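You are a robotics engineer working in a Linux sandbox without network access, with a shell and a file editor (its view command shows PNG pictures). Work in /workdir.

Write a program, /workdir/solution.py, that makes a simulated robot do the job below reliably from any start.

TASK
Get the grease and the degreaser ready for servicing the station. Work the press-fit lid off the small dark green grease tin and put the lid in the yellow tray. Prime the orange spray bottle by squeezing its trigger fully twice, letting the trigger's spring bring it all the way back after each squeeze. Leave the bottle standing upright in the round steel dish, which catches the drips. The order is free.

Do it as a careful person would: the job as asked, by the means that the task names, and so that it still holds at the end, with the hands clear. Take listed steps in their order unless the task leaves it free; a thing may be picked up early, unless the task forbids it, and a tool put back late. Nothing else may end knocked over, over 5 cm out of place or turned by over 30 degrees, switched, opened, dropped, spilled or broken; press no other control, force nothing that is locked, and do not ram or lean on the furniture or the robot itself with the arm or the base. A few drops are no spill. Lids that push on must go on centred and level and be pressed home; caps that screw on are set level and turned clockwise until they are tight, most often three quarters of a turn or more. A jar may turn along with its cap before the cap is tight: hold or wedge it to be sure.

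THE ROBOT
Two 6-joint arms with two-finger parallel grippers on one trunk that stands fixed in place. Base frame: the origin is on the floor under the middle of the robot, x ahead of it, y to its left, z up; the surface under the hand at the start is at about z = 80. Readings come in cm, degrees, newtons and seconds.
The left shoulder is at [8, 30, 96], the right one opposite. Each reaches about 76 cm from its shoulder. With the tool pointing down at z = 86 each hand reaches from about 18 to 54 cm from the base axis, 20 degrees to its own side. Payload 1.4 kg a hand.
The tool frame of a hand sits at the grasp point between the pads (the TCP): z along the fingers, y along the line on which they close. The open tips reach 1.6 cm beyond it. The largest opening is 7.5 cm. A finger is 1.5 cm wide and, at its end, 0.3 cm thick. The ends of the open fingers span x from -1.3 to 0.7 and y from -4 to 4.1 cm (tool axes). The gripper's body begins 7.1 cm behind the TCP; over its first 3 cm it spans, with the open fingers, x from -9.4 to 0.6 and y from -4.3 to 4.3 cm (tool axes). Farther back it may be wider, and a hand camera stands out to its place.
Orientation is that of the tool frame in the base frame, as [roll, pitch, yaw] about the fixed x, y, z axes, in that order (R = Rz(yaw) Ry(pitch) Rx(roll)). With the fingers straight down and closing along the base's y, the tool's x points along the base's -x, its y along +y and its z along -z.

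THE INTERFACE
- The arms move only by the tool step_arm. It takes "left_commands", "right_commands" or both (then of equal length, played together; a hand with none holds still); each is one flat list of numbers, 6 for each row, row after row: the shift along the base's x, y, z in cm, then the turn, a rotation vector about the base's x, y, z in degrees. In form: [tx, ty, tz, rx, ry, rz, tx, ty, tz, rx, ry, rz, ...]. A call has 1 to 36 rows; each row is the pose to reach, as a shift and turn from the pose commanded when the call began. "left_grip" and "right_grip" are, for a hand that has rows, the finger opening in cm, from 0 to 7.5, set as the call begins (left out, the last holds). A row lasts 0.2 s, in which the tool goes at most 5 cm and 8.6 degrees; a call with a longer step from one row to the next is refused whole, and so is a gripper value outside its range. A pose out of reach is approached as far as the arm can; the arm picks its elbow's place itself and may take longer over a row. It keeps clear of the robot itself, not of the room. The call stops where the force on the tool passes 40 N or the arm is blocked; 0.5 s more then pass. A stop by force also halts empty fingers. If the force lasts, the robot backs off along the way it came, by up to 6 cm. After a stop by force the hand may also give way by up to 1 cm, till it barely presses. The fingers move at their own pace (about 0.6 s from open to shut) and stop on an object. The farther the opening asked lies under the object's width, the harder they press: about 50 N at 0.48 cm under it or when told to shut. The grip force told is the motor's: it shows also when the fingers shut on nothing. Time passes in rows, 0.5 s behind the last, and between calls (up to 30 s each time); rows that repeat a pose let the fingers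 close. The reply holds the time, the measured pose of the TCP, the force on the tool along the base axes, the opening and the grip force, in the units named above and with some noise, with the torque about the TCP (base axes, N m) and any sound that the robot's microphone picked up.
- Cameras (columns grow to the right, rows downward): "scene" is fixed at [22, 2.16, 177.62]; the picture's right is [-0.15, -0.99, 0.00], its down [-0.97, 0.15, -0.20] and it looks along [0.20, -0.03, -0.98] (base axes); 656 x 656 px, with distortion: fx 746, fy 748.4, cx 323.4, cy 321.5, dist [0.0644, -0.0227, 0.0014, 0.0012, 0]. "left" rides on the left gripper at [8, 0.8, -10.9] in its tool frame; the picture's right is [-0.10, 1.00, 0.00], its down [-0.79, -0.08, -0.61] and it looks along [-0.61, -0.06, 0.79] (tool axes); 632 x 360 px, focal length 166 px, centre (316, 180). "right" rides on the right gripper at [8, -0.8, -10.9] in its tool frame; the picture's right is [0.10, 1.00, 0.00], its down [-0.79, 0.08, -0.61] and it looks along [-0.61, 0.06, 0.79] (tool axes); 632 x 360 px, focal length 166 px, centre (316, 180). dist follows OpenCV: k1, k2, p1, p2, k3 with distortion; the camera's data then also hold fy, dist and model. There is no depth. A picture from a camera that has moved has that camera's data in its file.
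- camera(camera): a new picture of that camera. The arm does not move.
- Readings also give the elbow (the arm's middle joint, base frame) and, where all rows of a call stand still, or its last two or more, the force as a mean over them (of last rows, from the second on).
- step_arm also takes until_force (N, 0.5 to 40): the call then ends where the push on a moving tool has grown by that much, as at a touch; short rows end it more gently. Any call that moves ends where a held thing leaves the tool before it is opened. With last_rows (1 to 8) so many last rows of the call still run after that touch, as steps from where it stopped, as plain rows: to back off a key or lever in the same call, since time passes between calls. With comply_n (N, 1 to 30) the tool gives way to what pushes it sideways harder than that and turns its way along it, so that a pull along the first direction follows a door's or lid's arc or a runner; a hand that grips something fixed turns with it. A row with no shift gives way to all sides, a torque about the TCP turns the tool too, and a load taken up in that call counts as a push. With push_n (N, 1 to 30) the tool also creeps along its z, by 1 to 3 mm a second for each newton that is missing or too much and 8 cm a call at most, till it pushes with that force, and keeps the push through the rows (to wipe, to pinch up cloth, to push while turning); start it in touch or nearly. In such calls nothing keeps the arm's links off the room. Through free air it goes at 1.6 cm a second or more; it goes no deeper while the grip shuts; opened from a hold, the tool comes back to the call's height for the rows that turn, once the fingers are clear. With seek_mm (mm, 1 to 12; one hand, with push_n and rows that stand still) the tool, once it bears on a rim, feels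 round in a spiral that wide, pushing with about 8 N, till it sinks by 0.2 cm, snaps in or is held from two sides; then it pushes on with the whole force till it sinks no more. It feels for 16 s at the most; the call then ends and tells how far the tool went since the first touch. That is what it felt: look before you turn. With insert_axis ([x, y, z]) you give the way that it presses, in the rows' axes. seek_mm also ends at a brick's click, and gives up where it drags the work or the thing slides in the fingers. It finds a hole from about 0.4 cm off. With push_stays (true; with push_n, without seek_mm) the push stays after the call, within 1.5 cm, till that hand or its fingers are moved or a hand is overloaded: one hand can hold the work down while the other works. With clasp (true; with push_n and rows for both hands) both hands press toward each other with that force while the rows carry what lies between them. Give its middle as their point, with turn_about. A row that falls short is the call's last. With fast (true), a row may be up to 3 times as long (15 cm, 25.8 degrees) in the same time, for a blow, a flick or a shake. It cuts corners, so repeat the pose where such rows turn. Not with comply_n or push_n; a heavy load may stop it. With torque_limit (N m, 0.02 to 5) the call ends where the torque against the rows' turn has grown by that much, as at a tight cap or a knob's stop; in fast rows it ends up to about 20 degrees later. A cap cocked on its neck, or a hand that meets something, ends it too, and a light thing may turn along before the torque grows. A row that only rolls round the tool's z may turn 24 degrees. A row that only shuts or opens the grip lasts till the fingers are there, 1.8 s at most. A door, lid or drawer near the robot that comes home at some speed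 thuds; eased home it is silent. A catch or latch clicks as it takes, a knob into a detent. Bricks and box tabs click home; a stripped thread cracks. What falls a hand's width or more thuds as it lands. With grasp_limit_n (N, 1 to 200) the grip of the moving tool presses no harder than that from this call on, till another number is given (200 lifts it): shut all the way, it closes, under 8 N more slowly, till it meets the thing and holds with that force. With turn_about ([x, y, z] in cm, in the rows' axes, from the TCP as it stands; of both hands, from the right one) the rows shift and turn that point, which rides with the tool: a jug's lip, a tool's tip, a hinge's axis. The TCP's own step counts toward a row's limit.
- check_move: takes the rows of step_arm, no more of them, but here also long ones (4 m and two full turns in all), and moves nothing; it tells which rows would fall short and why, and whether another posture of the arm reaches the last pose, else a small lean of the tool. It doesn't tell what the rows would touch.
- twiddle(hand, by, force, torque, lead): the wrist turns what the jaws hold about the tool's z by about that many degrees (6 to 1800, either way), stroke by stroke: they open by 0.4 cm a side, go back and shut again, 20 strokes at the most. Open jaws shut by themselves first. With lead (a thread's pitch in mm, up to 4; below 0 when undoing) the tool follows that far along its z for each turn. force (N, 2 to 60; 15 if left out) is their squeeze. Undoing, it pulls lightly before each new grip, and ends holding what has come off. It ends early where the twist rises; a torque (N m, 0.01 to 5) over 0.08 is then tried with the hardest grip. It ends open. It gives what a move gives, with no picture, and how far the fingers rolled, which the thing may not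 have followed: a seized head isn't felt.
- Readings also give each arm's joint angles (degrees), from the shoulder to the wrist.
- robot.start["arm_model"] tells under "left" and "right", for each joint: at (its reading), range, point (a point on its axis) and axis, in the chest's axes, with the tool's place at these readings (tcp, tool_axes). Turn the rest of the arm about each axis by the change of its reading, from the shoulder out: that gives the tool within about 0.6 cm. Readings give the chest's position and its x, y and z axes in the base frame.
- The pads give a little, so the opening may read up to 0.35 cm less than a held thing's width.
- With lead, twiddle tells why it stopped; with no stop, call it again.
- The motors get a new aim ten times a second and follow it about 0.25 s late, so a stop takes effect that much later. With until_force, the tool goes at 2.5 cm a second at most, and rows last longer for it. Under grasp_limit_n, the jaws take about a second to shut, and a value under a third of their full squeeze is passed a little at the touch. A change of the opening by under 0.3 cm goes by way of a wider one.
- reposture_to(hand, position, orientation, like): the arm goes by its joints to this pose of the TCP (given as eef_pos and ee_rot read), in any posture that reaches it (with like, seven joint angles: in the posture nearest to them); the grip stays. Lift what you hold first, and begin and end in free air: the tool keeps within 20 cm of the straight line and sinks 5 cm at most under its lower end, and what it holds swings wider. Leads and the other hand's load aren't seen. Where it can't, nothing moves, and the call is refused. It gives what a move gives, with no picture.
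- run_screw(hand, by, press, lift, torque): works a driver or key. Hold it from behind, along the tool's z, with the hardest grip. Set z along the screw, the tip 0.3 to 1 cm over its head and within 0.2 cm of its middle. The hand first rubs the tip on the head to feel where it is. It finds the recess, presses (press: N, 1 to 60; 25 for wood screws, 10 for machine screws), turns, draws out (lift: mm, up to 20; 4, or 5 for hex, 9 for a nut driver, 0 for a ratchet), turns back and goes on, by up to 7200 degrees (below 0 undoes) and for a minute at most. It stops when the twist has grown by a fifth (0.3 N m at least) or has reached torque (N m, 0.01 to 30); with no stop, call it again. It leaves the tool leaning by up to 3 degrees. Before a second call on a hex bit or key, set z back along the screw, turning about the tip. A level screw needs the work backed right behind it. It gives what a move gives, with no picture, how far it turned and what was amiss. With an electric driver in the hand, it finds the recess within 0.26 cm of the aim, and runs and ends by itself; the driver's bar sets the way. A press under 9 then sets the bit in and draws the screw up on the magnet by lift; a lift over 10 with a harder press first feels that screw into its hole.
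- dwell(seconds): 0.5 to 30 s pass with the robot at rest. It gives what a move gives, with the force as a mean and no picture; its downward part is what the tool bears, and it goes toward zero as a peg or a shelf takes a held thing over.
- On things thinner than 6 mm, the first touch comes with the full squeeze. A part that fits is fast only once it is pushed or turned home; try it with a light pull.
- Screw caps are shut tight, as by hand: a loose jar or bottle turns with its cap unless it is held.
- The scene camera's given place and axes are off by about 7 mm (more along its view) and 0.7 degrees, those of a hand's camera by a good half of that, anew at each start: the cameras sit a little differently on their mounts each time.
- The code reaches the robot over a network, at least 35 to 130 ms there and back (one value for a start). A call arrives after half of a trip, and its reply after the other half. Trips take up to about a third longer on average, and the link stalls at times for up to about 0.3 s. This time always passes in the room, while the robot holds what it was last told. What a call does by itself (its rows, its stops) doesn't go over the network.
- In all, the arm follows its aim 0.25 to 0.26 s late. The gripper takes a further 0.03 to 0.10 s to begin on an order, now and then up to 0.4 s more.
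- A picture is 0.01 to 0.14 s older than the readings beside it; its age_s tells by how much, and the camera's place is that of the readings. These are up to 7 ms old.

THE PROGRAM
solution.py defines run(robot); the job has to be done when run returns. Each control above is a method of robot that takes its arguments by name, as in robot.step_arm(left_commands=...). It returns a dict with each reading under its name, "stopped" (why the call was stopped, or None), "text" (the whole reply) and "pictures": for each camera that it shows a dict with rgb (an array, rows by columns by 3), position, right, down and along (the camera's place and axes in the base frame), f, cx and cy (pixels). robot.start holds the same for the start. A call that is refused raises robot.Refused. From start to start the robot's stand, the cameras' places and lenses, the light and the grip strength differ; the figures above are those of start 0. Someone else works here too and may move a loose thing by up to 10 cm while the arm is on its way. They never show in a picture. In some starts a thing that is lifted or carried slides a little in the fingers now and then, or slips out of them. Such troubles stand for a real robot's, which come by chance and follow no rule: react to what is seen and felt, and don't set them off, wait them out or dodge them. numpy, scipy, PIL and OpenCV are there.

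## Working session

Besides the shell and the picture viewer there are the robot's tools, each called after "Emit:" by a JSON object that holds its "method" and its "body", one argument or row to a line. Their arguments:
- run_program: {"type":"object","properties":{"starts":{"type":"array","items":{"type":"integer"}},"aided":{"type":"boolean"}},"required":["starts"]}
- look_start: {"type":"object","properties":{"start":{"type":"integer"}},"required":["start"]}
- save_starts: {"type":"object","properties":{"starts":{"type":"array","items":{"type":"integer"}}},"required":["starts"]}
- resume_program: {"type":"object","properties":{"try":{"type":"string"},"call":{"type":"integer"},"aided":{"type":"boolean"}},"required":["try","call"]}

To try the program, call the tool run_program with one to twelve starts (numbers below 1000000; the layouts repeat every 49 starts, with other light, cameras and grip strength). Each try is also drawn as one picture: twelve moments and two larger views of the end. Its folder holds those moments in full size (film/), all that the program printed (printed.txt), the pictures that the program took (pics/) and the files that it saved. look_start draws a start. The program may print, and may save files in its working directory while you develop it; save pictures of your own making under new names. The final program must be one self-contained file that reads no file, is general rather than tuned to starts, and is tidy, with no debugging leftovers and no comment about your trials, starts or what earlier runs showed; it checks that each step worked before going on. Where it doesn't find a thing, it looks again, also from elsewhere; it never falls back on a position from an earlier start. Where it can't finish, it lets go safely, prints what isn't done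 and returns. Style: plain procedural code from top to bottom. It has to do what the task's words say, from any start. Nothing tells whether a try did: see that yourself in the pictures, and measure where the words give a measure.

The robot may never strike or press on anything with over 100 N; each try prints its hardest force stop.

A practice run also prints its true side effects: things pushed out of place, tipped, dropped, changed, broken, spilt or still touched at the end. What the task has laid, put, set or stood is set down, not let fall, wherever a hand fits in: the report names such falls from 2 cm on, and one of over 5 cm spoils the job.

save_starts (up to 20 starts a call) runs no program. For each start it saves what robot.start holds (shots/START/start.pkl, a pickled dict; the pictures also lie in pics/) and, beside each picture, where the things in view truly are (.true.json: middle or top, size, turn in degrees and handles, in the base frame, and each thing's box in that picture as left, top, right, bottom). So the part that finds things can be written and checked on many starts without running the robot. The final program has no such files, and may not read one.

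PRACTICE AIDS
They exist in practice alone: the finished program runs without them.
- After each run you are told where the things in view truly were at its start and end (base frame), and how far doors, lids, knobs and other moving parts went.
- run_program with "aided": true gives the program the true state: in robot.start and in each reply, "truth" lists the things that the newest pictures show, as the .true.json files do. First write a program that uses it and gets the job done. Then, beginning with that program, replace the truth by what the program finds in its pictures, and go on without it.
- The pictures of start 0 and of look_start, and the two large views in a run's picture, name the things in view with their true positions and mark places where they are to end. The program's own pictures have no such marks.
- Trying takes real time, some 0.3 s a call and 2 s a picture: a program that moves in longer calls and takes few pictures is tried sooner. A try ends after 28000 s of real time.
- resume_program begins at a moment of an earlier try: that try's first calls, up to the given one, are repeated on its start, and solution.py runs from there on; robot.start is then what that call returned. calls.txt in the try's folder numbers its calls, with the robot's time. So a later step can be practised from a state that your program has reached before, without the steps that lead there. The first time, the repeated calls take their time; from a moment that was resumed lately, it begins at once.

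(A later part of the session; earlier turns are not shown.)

View /workdir/m0.png

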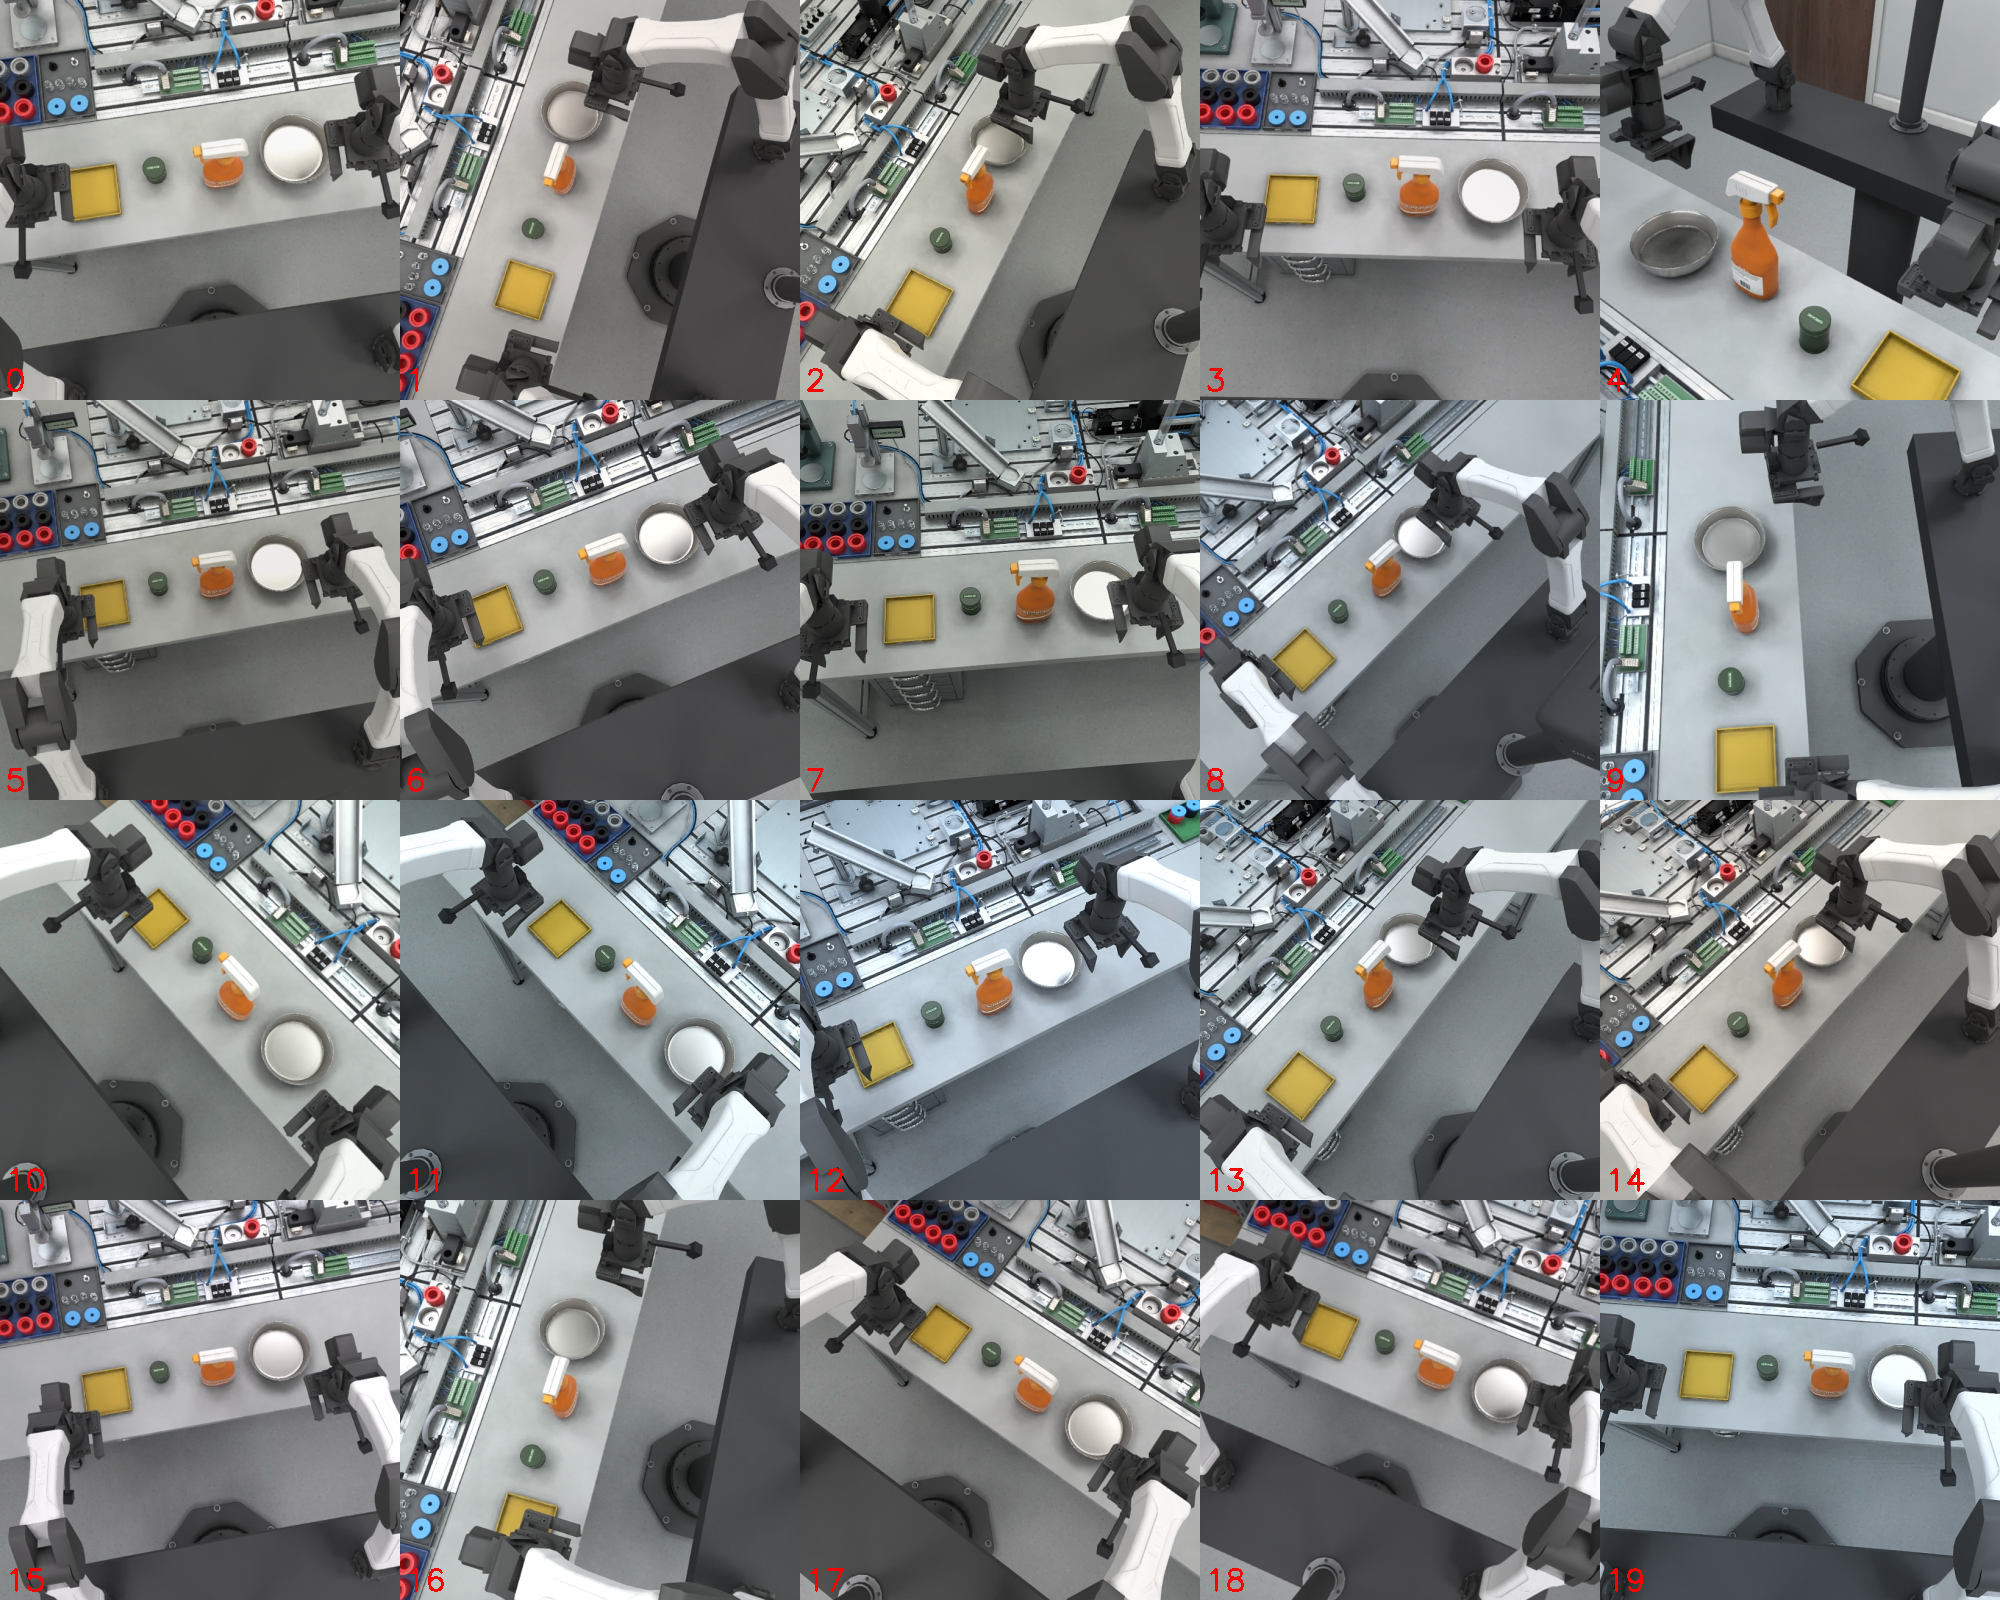

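```bash
cd /workdir && python3 -c "
import pickle,numpy as np,cv2,json
ims=[]
for i in [4,32]:
    s=pickle.load(open(f'shots/{i}/start.pkl','rb'))
    im=s['pictures']['scene']['rgb']
    t=json.load(open(f'shots/{i}/pics/000_scene.true.json'))['things']
    b=[x for x in t if x['name']=='degreaser bottle'][0]['box']
    c=((b[0]+b[2])//2,(b[1]+b[3])//2)
    cr=cv2.getRectSubPix(im,(240,260),(c[0]+(30 if i==4 else 30),c[1]+20))
    ims.append(cv2.resize(cr,None,fx=4,fy=4,interpolation=cv2.INTER_CUBIC))
cv2.imwrite('z.png',np.hstack(ims)[...,::-1])
"
```

```text
(no output)
```

View /workdir/z.png

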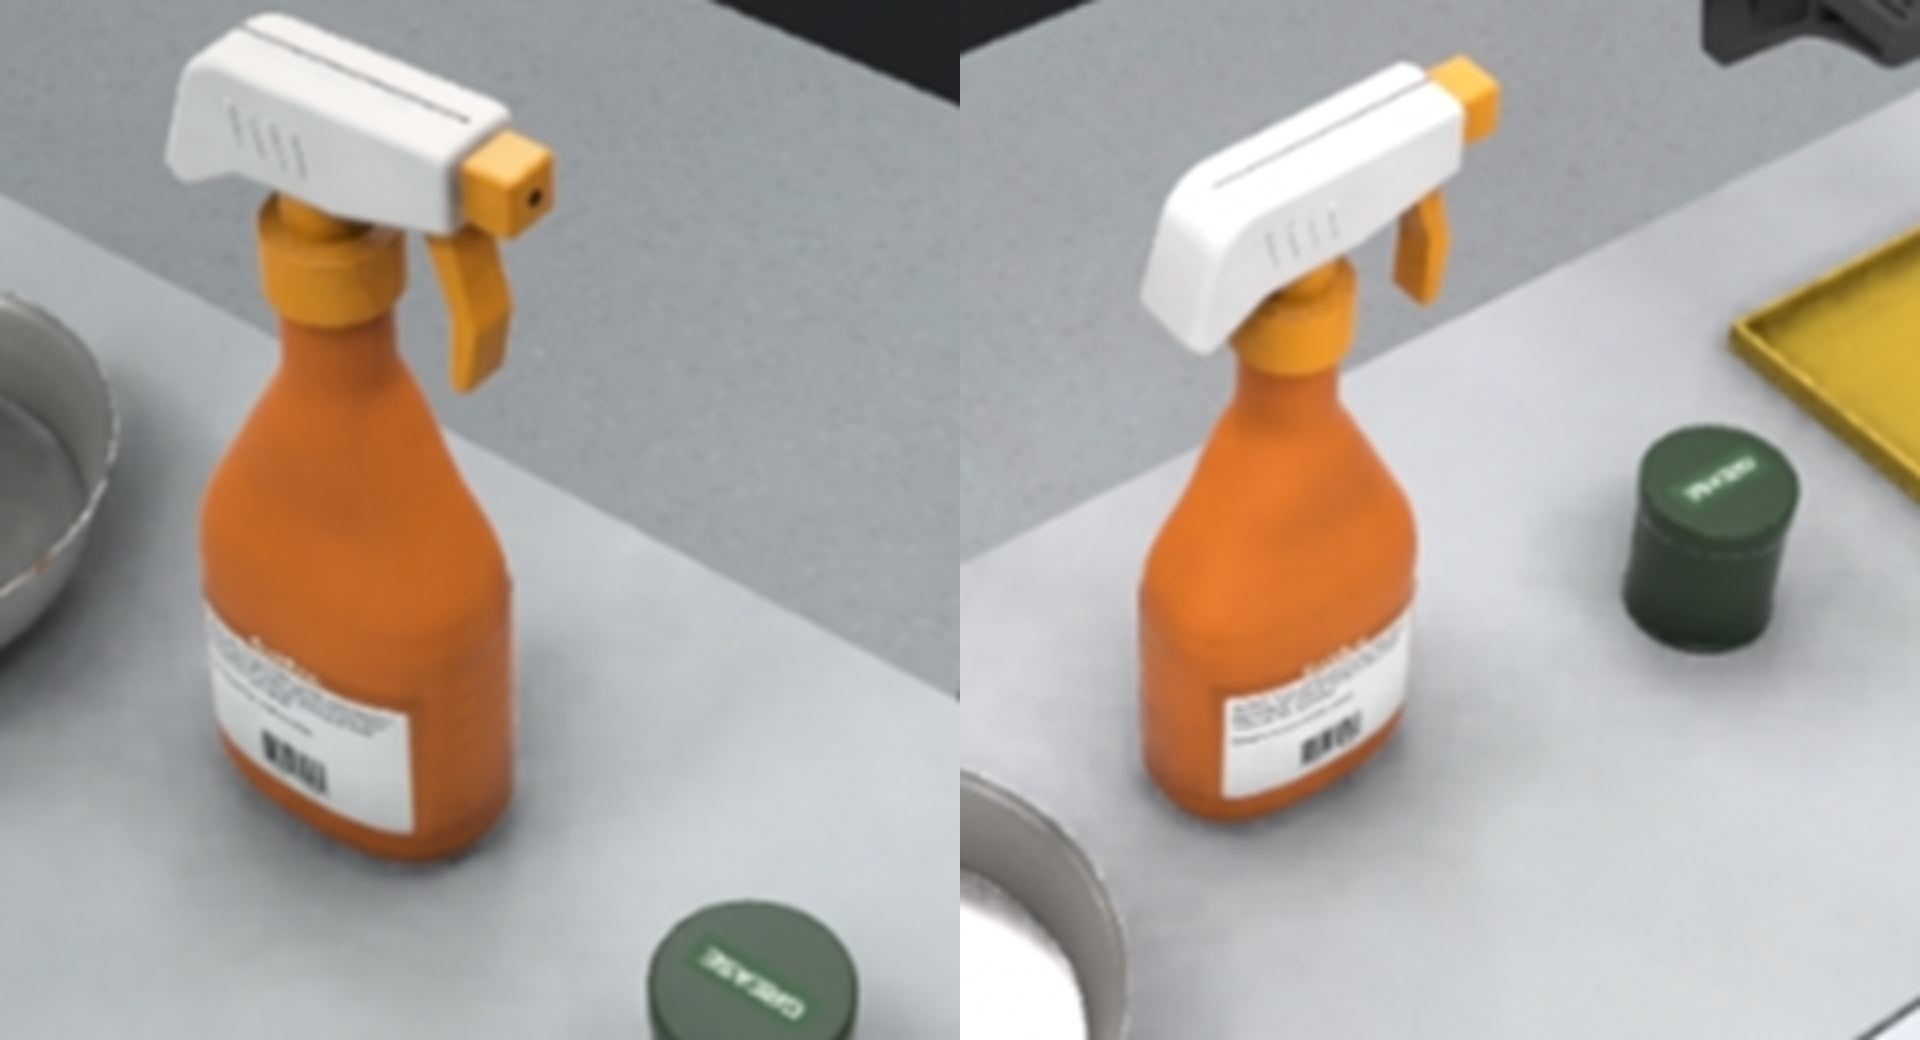

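View /workdir/m1.png

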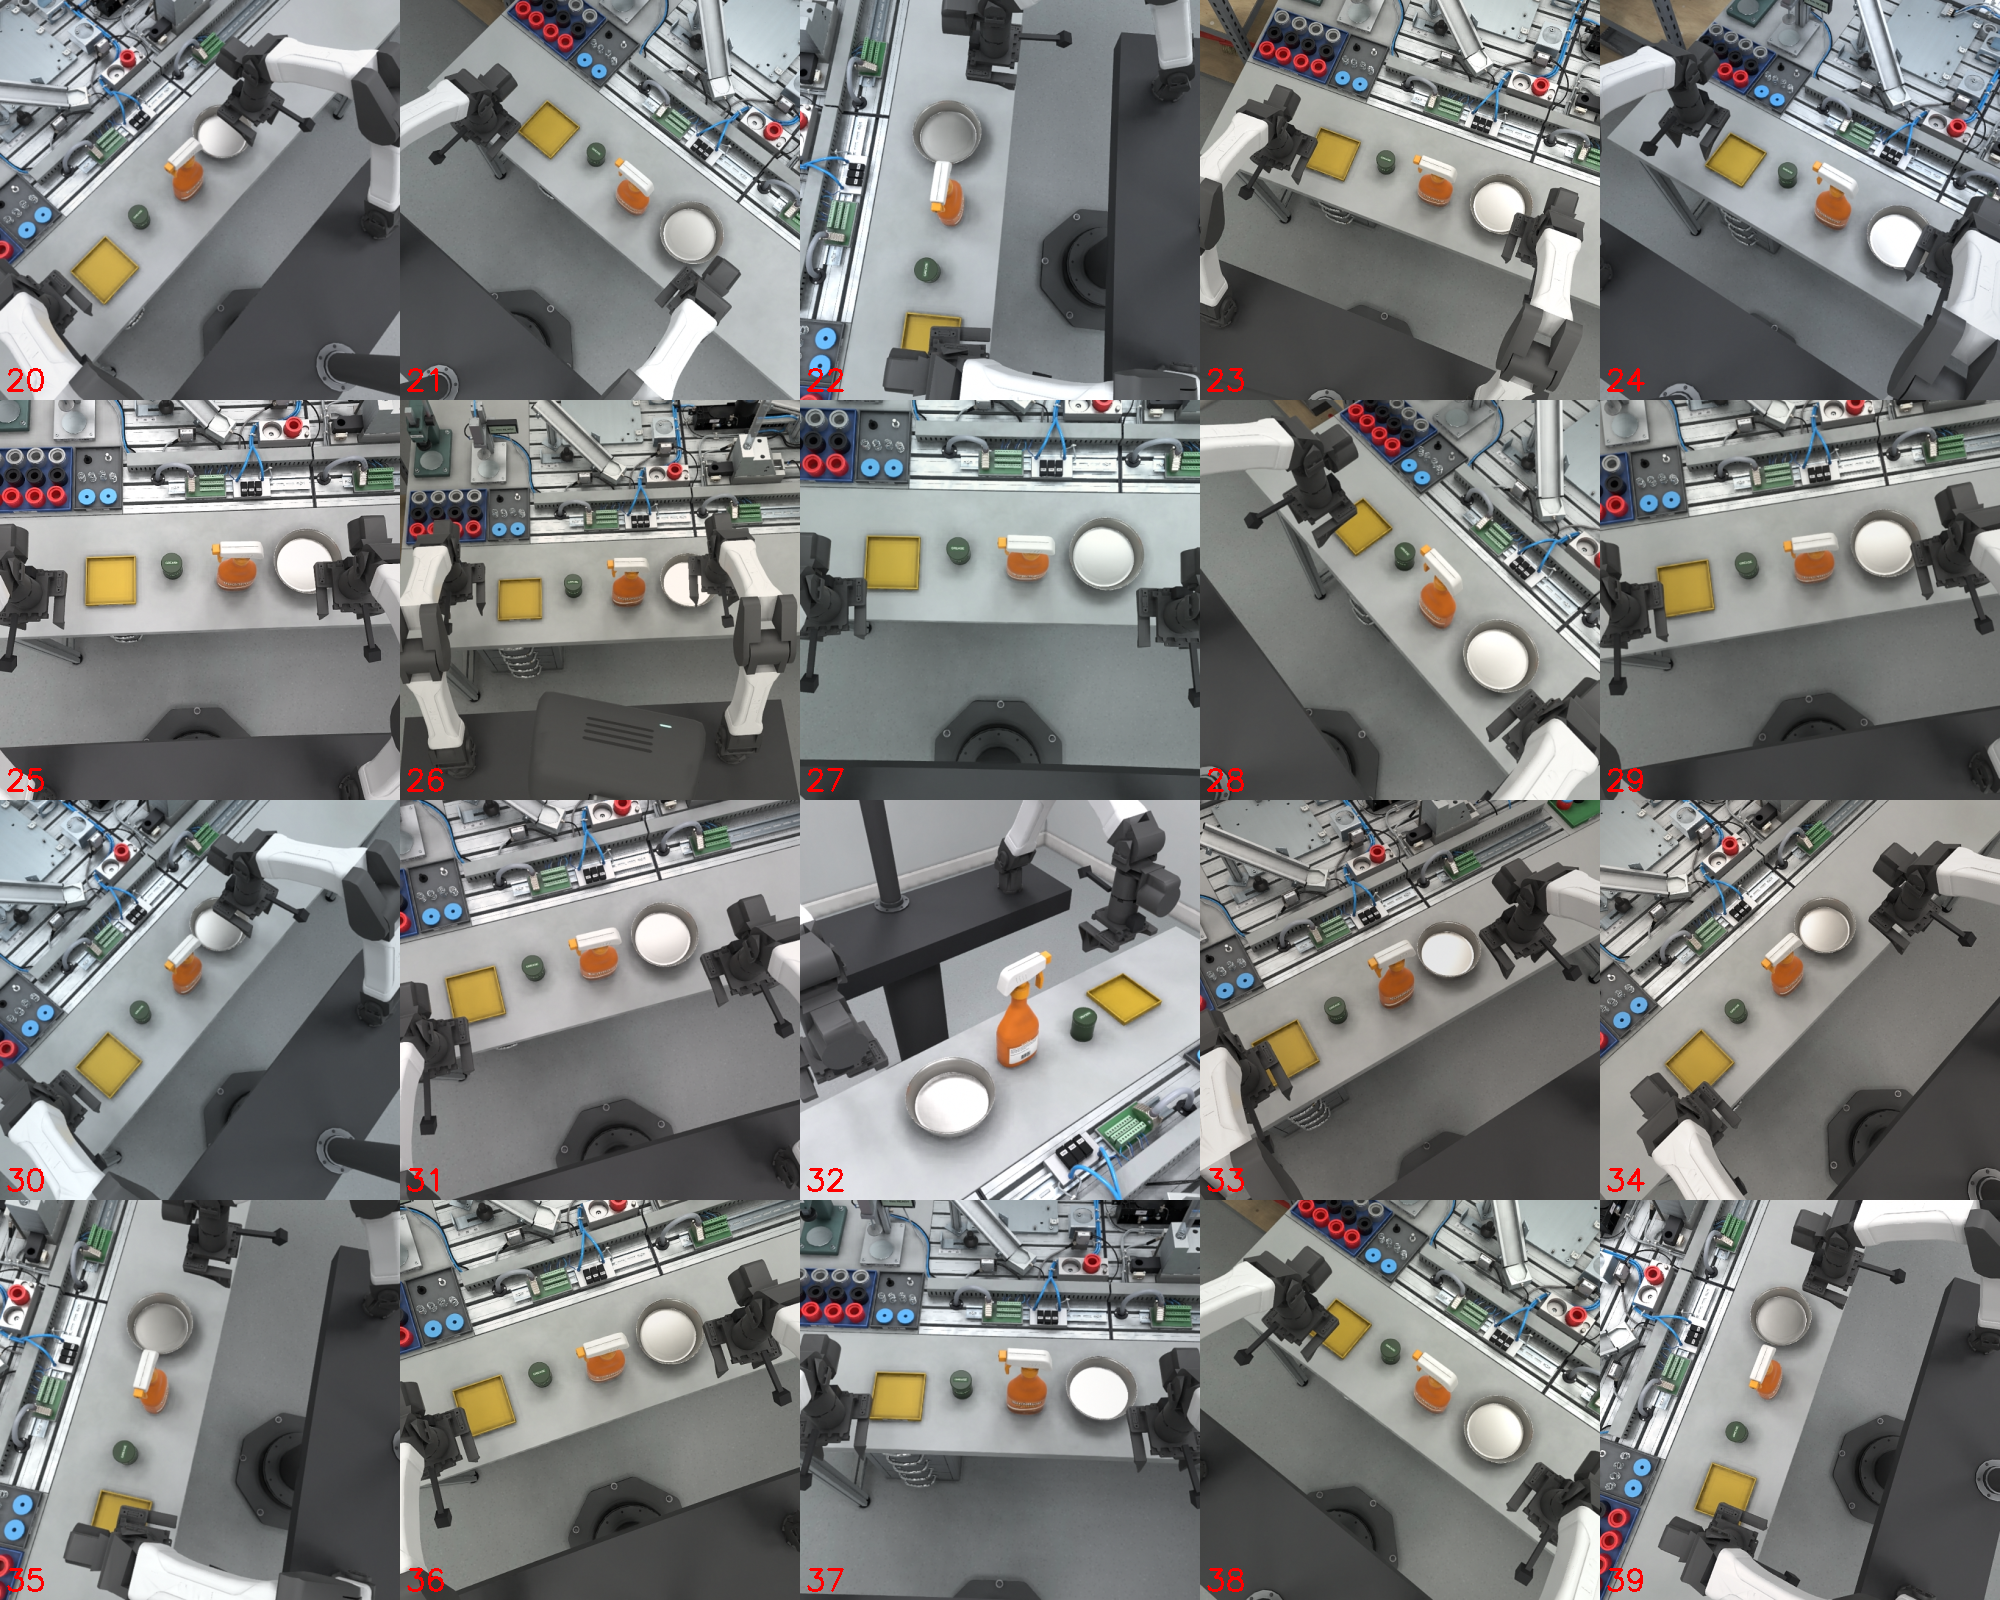

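```bash
mkdir -p /workdir/dev && cd /workdir/dev && cat > kin.py <<'E'
import numpy as np, pickle
from scipy.spatial.transform import Rotation as Rot
from scipy.optimize import least_squares
S=pickle.load(open('/workdir/shots/0/start.pkl','rb'))
M=S['arm_model']; CH=np.array([0,0,96.])
IDX=[0,1,3,4,5,6]
def fk(side,q,links=False):
    m=M[side]; R=np.eye(3); t=np.zeros(3); pts=[]
    for k,i in enumerate(IDX):
        a=np.array(m['axis'][i]); p=np.array(m['point'][i])
        pts.append(R@p+t+CH)
        r=Rot.from_rotvec(a/np.linalg.norm(a)*np.radians(q[k]-m['at'][i])).as_matrix()
        t=t+R@(p-r@p); R=R@r
    P=R@np.array(m['tcp'])+t+CH; T=R@np.array(m['tool_axes']).T
    return (P,T,pts) if links else (P,T)
def ik(side,P,T,q0=None):
    m=M[side]; lo=np.array([m['range'][i][0] for i in IDX]); hi=np.array([m['range'][i][1] for i in IDX])
    def res(q):
        p,t=fk(side,q); return np.r_[p-P,Rot.from_matrix(t@T.T).as_rotvec()*20]
    best=None
    for s in ([q0] if q0 is not None else [[0,26,92,30,90,0],[0,26,92,30,90,90],[0,26,92,30,90,-90]]):
        r=least_squares(res,np.clip(s,lo+1,hi-1),bounds=(lo,hi),max_nfev=40)
        if best is None or r.cost<best.cost: best=r
        if best.cost<1e-4: break
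    return best.x,np.sqrt(2*best.cost)
def ori(az,tilt):
    return Rot.from_euler('z',az,degrees=True).as_matrix()@Rot.from_euler('y',-tilt,degrees=True).as_matrix()@np.diag([-1,1,-1.])
if __name__=='__main__':
    np.set_printoptions(precision=1,suppress=True)
    for side in M:
        m=M[side]; T=np.array(m['tool_axes']).T
        for i in IDX: print(side,i,T.T@(np.array(m['point'][i])-m['tcp']))
    for P in [(45.2,-4,97.5),(55.2,-4,97.5),(50,1,97.5),(45,-9,97.5),(48,-26,98.5),(58,-21,98.5),(38,-26,98.5),(35,-9,97.5)]:
        for tilt in (90,75,60):
            print(P,tilt,*ik('right',np.array(P),ori(0,tilt)))
E
python3 kin.py
python3 - <<'E'
import pickle,numpy as np,cv2
s=pickle.load(open('/workdir/shots/3/start.pkl','rb'))
c=s['pictures']['scene']
# ortho rectify at z=80
xs=np.arange(30,85,0.05); ys=np.arange(-45,50,0.05)
X,Y=np.meshgrid(xs[::-1],ys[::-1],indexing='ij')
P=np.stack([X,Y,0*X+80],-1)-c['position']
x=P@c['right']/(P@c['along']); y=P@c['down']/(P@c['along'])
k1,k2,p1,p2,k3=c['dist']; r2=x*x+y*y
u=(x*(1+k1*r2+k2*r2*r2)+2*p1*x*y+p2*(r2+2*x*x))*c['f']+c['cx']; v=(y*(1+k1*r2+k2*r2*r2)+p1*(r2+2*y*y)+2*p2*x*y)*c['fy']+c['cy']
im=cv2.remap(c['rgb'],u.astype('f4'),v.astype('f4'),cv2.INTER_CUBIC)
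for xx in range(30,85,5): cv2.line(im,(0,int((85-xx)*20)),(30,int((85-xx)*20)),(255,0,0),2); cv2.putText(im,str(xx),(32,int((85-xx)*20)),0,0.6,(255,0,0),2)
for yy in range(-45,50,5): cv2.putText(im,str(yy),(int((50-yy)*20),1090),0,0.6,(255,0,0),2);cv2.line(im,(int((50-yy)*20),1060),(int((50-yy)*20),1100),(255,0,0),1)
cv2.imwrite('/workdir/z.png',cv2.resize(im,None,fx=.7,fy=.7,interpolation=cv2.INTER_AREA)[...,::-1])
E
```

```text
left 0 [33.4 -0.1 -2.3]
left 1 [31.5 -0.1 -6.4]
left 3 [ 20.1  -0.2 -30.2]
left 4 [ -4.4  -0.  -24. ]
left 5 [ -8.4   0.  -16.6]
left 6 [ -4.4  -0.  -13.1]
right 0 [33.7  0.3 -3.4]
right 1 [31.7  0.2 -7.5]
right 3 [ 19.8   0.  -31.1]
right 4 [ -4.4  -0.  -24. ]
right 5 [ -8.3  -0.  -16.6]
right 6 [ -4.4   0.  -13.1]
(45.2, -4, 97.5) 90 [ 49.   18.9 134.  -62.9 139.    0. ] 1.6304562053265638e-11
(45.2, -4, 97.5) 75 [ 47.   11.3 123.9 -23.7 134.9  15.5] 6.954510844435423e-13
(45.2, -4, 97.5) 60 [ 43.9  12.3 108.8   7.6 126.9  25.7] 1.4490170593256338e-12
(55.2, -4, 97.5) 90 [ 38.6  30.7 114.9 -55.5 128.6   0. ] 1.1782886552426982e-13
(55.2, -4, 97.5) 75 [ 37.2  25.8 104.7 -21.9 125.7  11.1] 1.540607058533671e-14
(55.2, -4, 97.5) 60 [ 35.1  28.3  87.7   9.2 119.9  19.4] 1.7148310028403286e-12
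(50, 1, 97.5) 90 [ 48.6  30.1 115.8 -55.9 138.6   0. ] 5.01143128252824e-13
(50, 1, 97.5) 75 [ 46.8  24.7 105.5 -18.8 134.8  15.4] 9.162128879258538e-14
(50, 1, 97.5) 60 [ 44.3  27.   88.8  13.1 127.2  26. ] 1.6681114114309873e-14
(45, -9, 97.5) 90 [ 43.2  12.6 143.2 -65.7 133.2   0. ] 1.085273420488616e-10
(45, -9, 97.5) 75 [ 41.1   4.1 132.9 -27.4 129.4  12.7] 4.525919732963199e-14
(45, -9, 97.5) 60 [ 38.1   4.9 118.1   3.3 122.3  21.4] 1.0603471571664532e-11
(48, -26, 98.5) 90 [  9.    0.6 153.8 -64.4  99.    0. ] 5.6166851994855716e-11
(48, -26, 98.5) 75 [  8.4  -7.1 142.4 -30.2  98.1   2.2] 6.379598286438093e-14
(48, -26, 98.5) 60 [  7.6  -4.9 127.1  -1.9  96.6   3.8] 2.12842810230462e-12
(58, -21, 98.5) 90 [ 14.3  20.5 128.2 -58.7 104.3   0. ] 1.454312897455645e-14
(58, -21, 98.5) 75 [ 13.6  15.5 117.7 -27.8 103.2   3.6] 3.794640235626933e-14
(58, -21, 98.5) 60 [ 12.7  17.9 101.3   1.4 101.    6.5] 1.8336350386592537e-14
(38, -26, 98.5) 90 [ 14.6 -29.3 172.8 -53.5 104.6   0. ] 1.4688513086680033e-10
(38, -26, 98.5) 75 [ 13.2 -35.6 158.9 -18.  102.7   3.5] 2.720919880027727e-14
(38, -26, 98.5) 60 [ 11.4 -29.4 143.7   6.2  99.9   5.8] 1.699741105977061e-10
(35, -9, 97.5) 90 [ 59.5   0.6 157.5 -68.1 149.5   0. ] 5.1623178030877845e-12
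(35, -9, 97.5) 75 [ 56.2 -11.4 145.2 -18.1 143.4  21.1] 4.252689911055834e-13
(35, -9, 97.5) 60 [ 51.3 -10.2 130.9  12.1 132.6  32. ] 1.7522913706031034e-14
```

View /workdir/z.png

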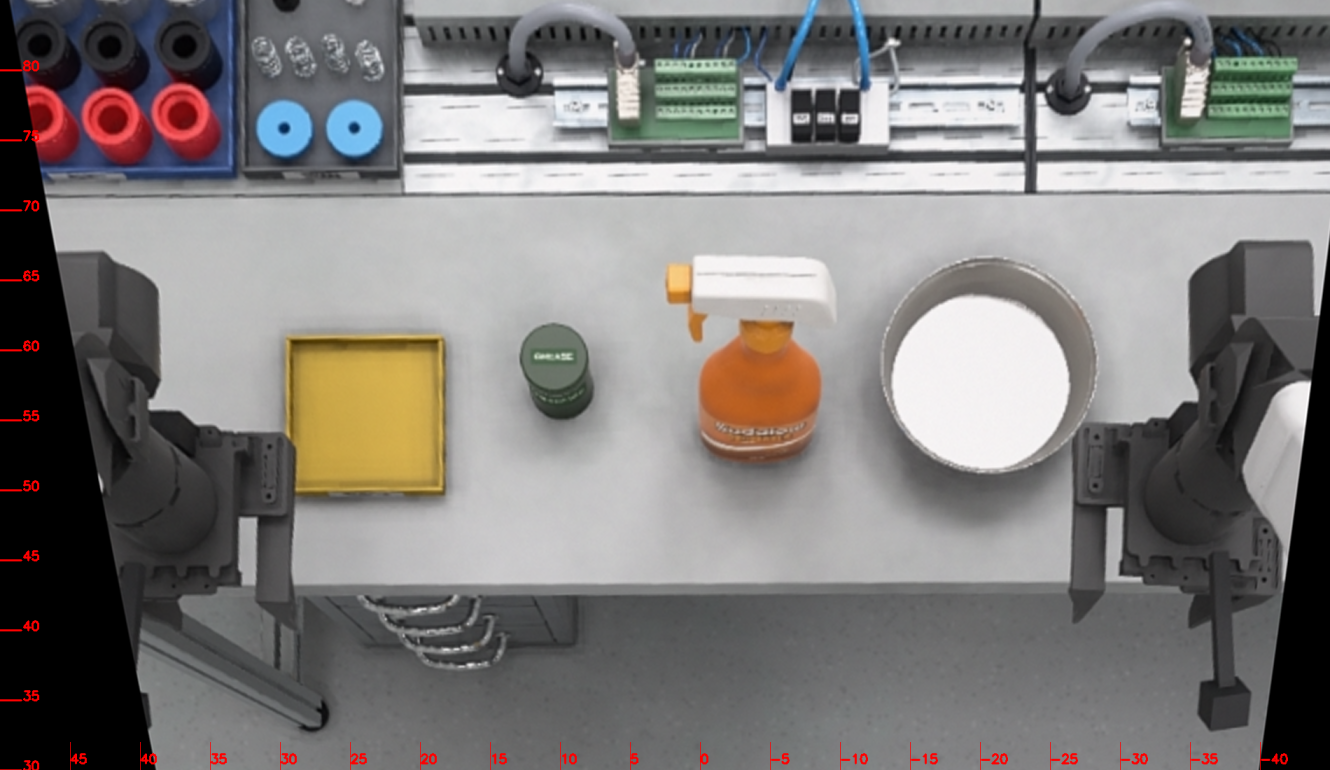

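```bash
cd /workdir/dev && cat > lib0.py <<'E'
import numpy as np, pickle, time
import cv2
from scipy.spatial.transform import Rotation as Rot
np.set_printoptions(precision=2,suppress=True,linewidth=200)
ST={}
LOG=[]
def ori(az,tilt,roll=0):
    return Rot.from_euler('z',az,degrees=True).as_matrix()@Rot.from_euler('y',-tilt,degrees=True).as_matrix()@np.diag([-1,1,-1.])@Rot.from_euler('z',roll,degrees=True).as_matrix()
def pose(h):
    r=ST['r']; return np.array(r[h+'_eef_pos'],float),Rot.from_euler('xyz',r[h+'_ee_rot'],degrees=True).as_matrix()
def keep(r,tag=''):
    ST['r']=r; LOG.append((tag,r)); return r
def show(h,tag=''):
    r=ST['r']; print(tag,h,'t',r['time_s'],'p',r[h+'_eef_pos'],'r',r[h+'_ee_rot'],'F',r[h+'_force'],'T',r[h+'_torque'],'w',r[h+'_gripper_width'],r[h+'_grip_force'],'q',r[h+'_joint angles'],r['stopped'])
def rows(d,rv,v=4.0,w=7.0,hold=0):
    n=max(1,int(np.ceil(max(np.linalg.norm(d)/v,np.linalg.norm(rv)/w))))
    n=min(n,36-hold)
    return [float(x) for k in list(range(1,n+1))+[n]*hold for x in np.r_[d,rv]*k/n]
def rel(robot,h,d,rv=(0,0,0),grip=None,v=4.0,w=7.0,hold=0,**kw):
    a={h+'_commands':rows(np.array(d,float),np.array(rv,float),v,w,hold)}
    if grip is not None: a[h+'_grip']=grip
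    return keep(robot.step_arm(**a,**kw))
def go(robot,h,P,R=None,**kw):
    p,r=pose(h)
    rv=np.zeros(3) if R is None else Rot.from_matrix(R@r.T).as_rotvec(degrees=True)
    return rel(robot,h,np.array(P,float)-p,rv,**kw)
def pic(robot,c,tag=''):
    r=robot.camera(camera=c); LOG.append((tag or c,r)); return r
def truth(r,name):
    t=r.get('truth')
    if isinstance(t,dict): t=t['things']
    for x in t or []:
        if x['name']==name: return x
def dump():
    pickle.dump(LOG,open('log.pkl','wb'))
E
cat > e1.py <<'E'
def run(robot):
    keep(robot.start)
    print(robot.start.get('truth'))
    r=rel(robot,'right',[-3,0,12]); show('right'); print(r['text']); print(list(r['pictures']), list(r))
    go(robot,'right',[36,-20,100],ori(0,90)); show('right')
    go(robot,'right',[36,-3,97.5],ori(0,90)); show('right')
    r=pic(robot,'right'); print(r['text'],list(r))
    go(robot,'right',[36,-3,97.5],ori(0,90)); show('right')
    go(robot,'right',[40,-3,97.5],ori(0,90)); show('right')
    pic(robot,'right');pic(robot,'scene')
    go(robot,'right',[36,-3,104],ori(0,70)); show('right')
    pic(robot,'right')
    go(robot,'right',[36,-20,110],ori(0,70)); show('right')
    rel(robot,'left',[-3,0,20]); show('left')
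    go(robot,'left',[40,20,130],ori(0,90)); show('left')
    go(robot,'left',[42,0,140],ori(-40,90,90)); show('left')
    pic(robot,'scene')
    rel(robot,'left',[0,0,0],grip=0,hold=3); show('left')
    pic(robot,'scene');pic(robot,'left')
    go(robot,'left',[42,0,140],ori(-40,90,0),grip=7.5); show('left')
    pic(robot,'scene');pic(robot,'left')
    go(robot,'left',[42,0,140],ori(-40,90,-90),grip=7.5); show('left')
    pic(robot,'scene')
    dump()
E
cat lib0.py e1.py > ../solution.py
```

```text
(no output)
```

Emit:
{"method": "run_program", "body": {
  "starts": [0],
  "aided": true
}}

```text
start 0: the program ran to its end; ended at 24 s after 23 calls; force stops 0; side effects: none; picture: runs/003_start0/film.png
truly, at the start (base frame, cm): grease tin middle [48.2, 9.0, 82.5], turned -90.0 degrees; degreaser bottle trigger middle [45.2, -1.1, 98.0], turned to -0.0 degrees (shut 0.0, open 20.0); degreaser bottle middle [45.2, -4.2, 91.2], turned -90.0 degrees; parts dish top [48.0, -21.0, 81.4], turned -90.0 degrees; reject tray middle [46.0, 23.0, 80.6], turned -90.0 degrees; steel parts dish middle [48.0, -21.0, 82.1], turned -90.0 degrees; grease tin lid middle [48.2, 9.0, 84.8], turned -90.0 degrees; spare end cap middle [66.5, 28.7, 80.7], turned -90.0 degrees; wide-bore cylinder body middle [66.6, 35.5, 81.5], turned 82.0 degrees; spare end cap middle [66.5, 23.7, 80.7], turned -90.0 degrees; wide-bore cylinder body middle [66.4, 40.4, 81.5], turned -136.0 degrees; upper coils middle [71.5, 29.9, 81.7], slid to 0.0 (shut 0.0, open 0.8); upper coils middle [71.5, 27.5, 81.7], slid to 0.0 (shut 0.0, open 0.8); coil spring middle [71.5, 29.9, 80.9], turned 153.0 degrees; coil spring middle [71.5, 27.5, 80.9], turned -12.0 degrees; upper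 coils middle [71.2, 22.5, 81.7], slid to 0.0 (shut 0.0, open 0.8)
truly, at the end (base frame, cm): degreaser bottle trigger middle [45.2, -1.1, 98.0], turned to -0.0 degrees (shut 0.0, open 20.0); degreaser bottle middle [45.2, -4.2, 91.2], turned -90.0 degrees; parts dish top [48.0, -21.0, 81.4], turned -90.0 degrees; steel parts dish middle [48.0, -21.0, 82.1], turned -90.0 degrees
truly, parts that move: degreaser bottle trigger turns from 0 (shut) to 20 (open) degrees: -0 at the start, -0 to -0 on the way, -0 at the end; upper coils slides from 0 (shut) to 8 (open) mm: 0 at the start, 0 to 0 on the way, 0 at the end
on: [0.01, 0.01, 96.0]
chest axes: [[1.0, 0.0, 0.0], [0.0, 1.0, 0.0], [0.0, 0.0, 1.0]]
[] ['stopped', 'text', 'time_s', 'left_eef_pos', 'left_ee_rot', 'left_force', 'left_torque', 'left_gripper_width', 'left_grip_force', 'left_joint angles', 'left_elbow', 'right_eef_pos', 'right_ee_rot', 'right_force', 'right_torque', 'right_gripper_width', 'right_grip_force', 'right_joint angles', 'right_elbow', "right joints allow a turn about the tool's z of", 'chest position', 'chest axes', 'truth', 'pictures']
 right t 4.6 p [36.14, -19.9, 100.82] r [13.5, 89.2, 13.7] F [0.7, -0.2, 2.8] T [0.0, 0.08, 0.07] w 7.5 0.1 q [36.8, -31.7, 0.0, 168.1, -47.5, 126.6, -0.4] None
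 right t 6.1 p [35.82, -3.33, 97.19] r [-91.7, 89.3, -91.5] F [-0.9, -5.8, 2.7] T [-0.05, 0.04, 0.05] w 7.5 0.0 q [63.7, 11.6, 0.0, 145.6, -67.1, 153.5, -0.6] None
taken ['stopped', 'text', 'taken', 'truth', 'pictures']
 right t 6.9 p [36.03, -2.93, 97.65] r [60.6, 89.5, 60.4] F [0.2, 0.8, -1.2] T [0.05, -0.04, 0.05] w 7.5 0.1 q [63.7, 11.8, 0.0, 144.2, -66.6, 153.9, -0.1] None
 right t 7.7 p [39.9, -3.18, 97.71] r [76.0, 89.9, 75.6] F [-2.6, -3.8, 1.6] T [0.0, -0.04, -0.03] w 7.5 0.0 q [57.4, 14.4, 0.0, 139.9, -64.4, 147.8, 0.1] None
 right t 9.0 p [36.26, -2.89, 103.16] r [-176.4, 69.6, -176.7] F [2.5, -0.6, -2.9] T [0.05, -0.06, 0.0] w 7.5 0.0 q [59.4, -2.0, 0.0, 117.0, 11.4, 144.2, 29.6] None
 right t 10.6 p [36.08, -19.6, 110.81] r [174.5, 70.4, 174.9] F [1.2, 0.3, 0.8] T [0.07, -0.11, -0.1] w 7.5 0.2 q [32.4, -33.8, 0.0, 125.2, 21.1, 119.6, 13.5] None
 left t 11.9 p [37.5, 29.9, 100.82] r [-179.8, -1.8, 179.5] F [-0.1, -0.9, -2.0] T [0.03, -0.03, 0.03] w 7.48 0.0 q [0.2, 21.8, 0.0, 72.5, 87.6, 89.8, -0.3] None
 left t 15.3 p [40.07, 19.82, 130.32] r [-14.6, 89.6, -14.6] F [1.7, 0.7, 0.6] T [-0.04, 0.02, -0.04] w 7.48 0.0 q [30.3, -22.5, 0.0, 92.2, 19.9, 120.2, -0.1] None
 left t 18.7 p [41.95, 0.44, 140.34] r [89.8, 0.2, 49.7] F [-3.3, 3.9, -8.9] T [-0.1, -0.03, 0.05] w 7.48 0.1 q [47.4, 6.8, 0.0, 51.3, 31.7, 97.1, -89.8] None
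 left t 20.5 p [41.97, 0.4, 140.35] r [89.8, 0.0, 49.6] F [-1.2, 2.2, -2.9] T [-0.07, 0.0, 0.07] w 0.0 38.4 q [47.3, 6.8, 0.0, 51.3, 31.7, 97.0, -90.1] None
 left t 22.9 p [41.65, 0.08, 140.45] r [87.8, 51.7, 47.8] F [0.0, -1.1, 2.4] T [0.08, -0.05, -0.05] w 7.48 0.1 q [44.9, 21.1, 0.0, 18.4, 49.0, 94.4, -38.4] None
 left t 23.9 p [41.83, 0.04, 139.99] r [88.0, 58.1, 48.1] F [-2.2, 0.9, -1.9] T [-0.06, -0.05, 0.03] w 7.48 0.1 q [44.2, 21.9, 0.0, 17.3, 49.7, 94.0, -31.9] None
```

```bash
cd /workdir/runs/003_start0 && ls . pics film && cat calls.txt | cut -c1-200 && python3 -c "
import pickle
L=pickle.load(open('log.pkl','rb'))
print(L[1][1]['text'][:2000])
for t,r in L[-6:]:
    print(t,[l for l in r['text'].split('\n') if not l.startswith(('left_','right_','chest'))])
"
```

```text
.:
calls.txt
film
film.png
log.pkl
pics
printed.txt
solution.py

film:
00_0s.png
01_6s.png
02_6s.png
03_8s.png
04_15s.png
05_19s.png
06_19s.png
07_21s.png
08_23s.png
09_24s.png
10_24s.png
11_24s.png

pics:
000_left.json
000_left.png
000_right.json
000_right.png
000_scene.json
000_scene.png
005_right.json
005_right.png
008_right.json
008_right.png
009_scene.json
009_scene.png
011_right.json
011_right.png
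017_scene.json
017_scene.png
019_scene.json
019_scene.png
020_left.json
020_left.png
022_scene.json
022_scene.png
023_left.json
023_left.png
025_scene.json
025_scene.png
1 1.4 s step_arm
2 4.6 s step_arm
3 6.1 s step_arm
4 6.2 s camera
5 6.9 s step_arm
6 7.7 s step_arm
7 7.8 s camera
8 7.8 s camera
9 9.0 s step_arm
10 9.0 s camera
11 10.6 s step_arm
12 11.9 s step_arm
13 15.3 s step_arm
14 18.7 s step_arm
15 18.7 s camera
16 20.5 s step_arm
17 20.5 s camera
18 20.6 s camera
19 22.9 s step_arm
20 22.9 s camera
21 23.0 s camera
22 23.9 s step_arm
23 24.0 s camera
time_s: 1.4
left_eef_pos: [39.36, 29.82, 89.12]
left_ee_rot: [-179.8, -0.8, 179.5]
left_force: [-0.2, -0.3, 0.6]
left_torque: [-0.02, -0.01, -0.02]
left_gripper_width: 7.48
left_grip_force: 0.0
left_joint angles: [0.3, 26.5, 0.0, 92.3, 62.0, 89.8, -0.3]
left_elbow: [19.88, 29.75, 119.71]
right_eef_pos: [36.57, -30.28, 99.84]
right_ee_rot: [-179.6, -0.9, 179.9]
right_force: [-2.1, -0.6, -2.7]
right_torque: [0.0, -0.06, -0.02]
right_gripper_width: 7.5
right_grip_force: 0.1
right_joint angles: [-0.3, 18.3, 0.0, 79.2, 83.4, 90.4, -0.2]
right_elbow: [16.32, -30.13, 121.08]
right joints allow a turn about the tool's z of: [120.0, -120.0]
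chest position: [0.01, 0.01, 96.0]
chest axes: [[1.0, 0.0, 0.0], [0.0, 1.0, 0.0], [0.0, 0.0, 1.0]]
left ['taken']
 ['time_s: 22.9', 'left hand out of reach, approached as far as the arm can: row 8 (row 8: the arm is stretched; short by 0.1 cm and 3.0 degrees)', "left joints allow a turn about the tool's z of: [80.0, 0.0]"]
scene ['taken']
left ['taken']
 ['time_s: 23.9', 'left hand out of reach, approached as far as the arm can: row 2 (row 2: the arm is stretched; short by 0.2 cm and 7.0 degrees)', "left joints allow a turn about the tool's z of: [80.0, 0.0]"]
scene ['taken']
```

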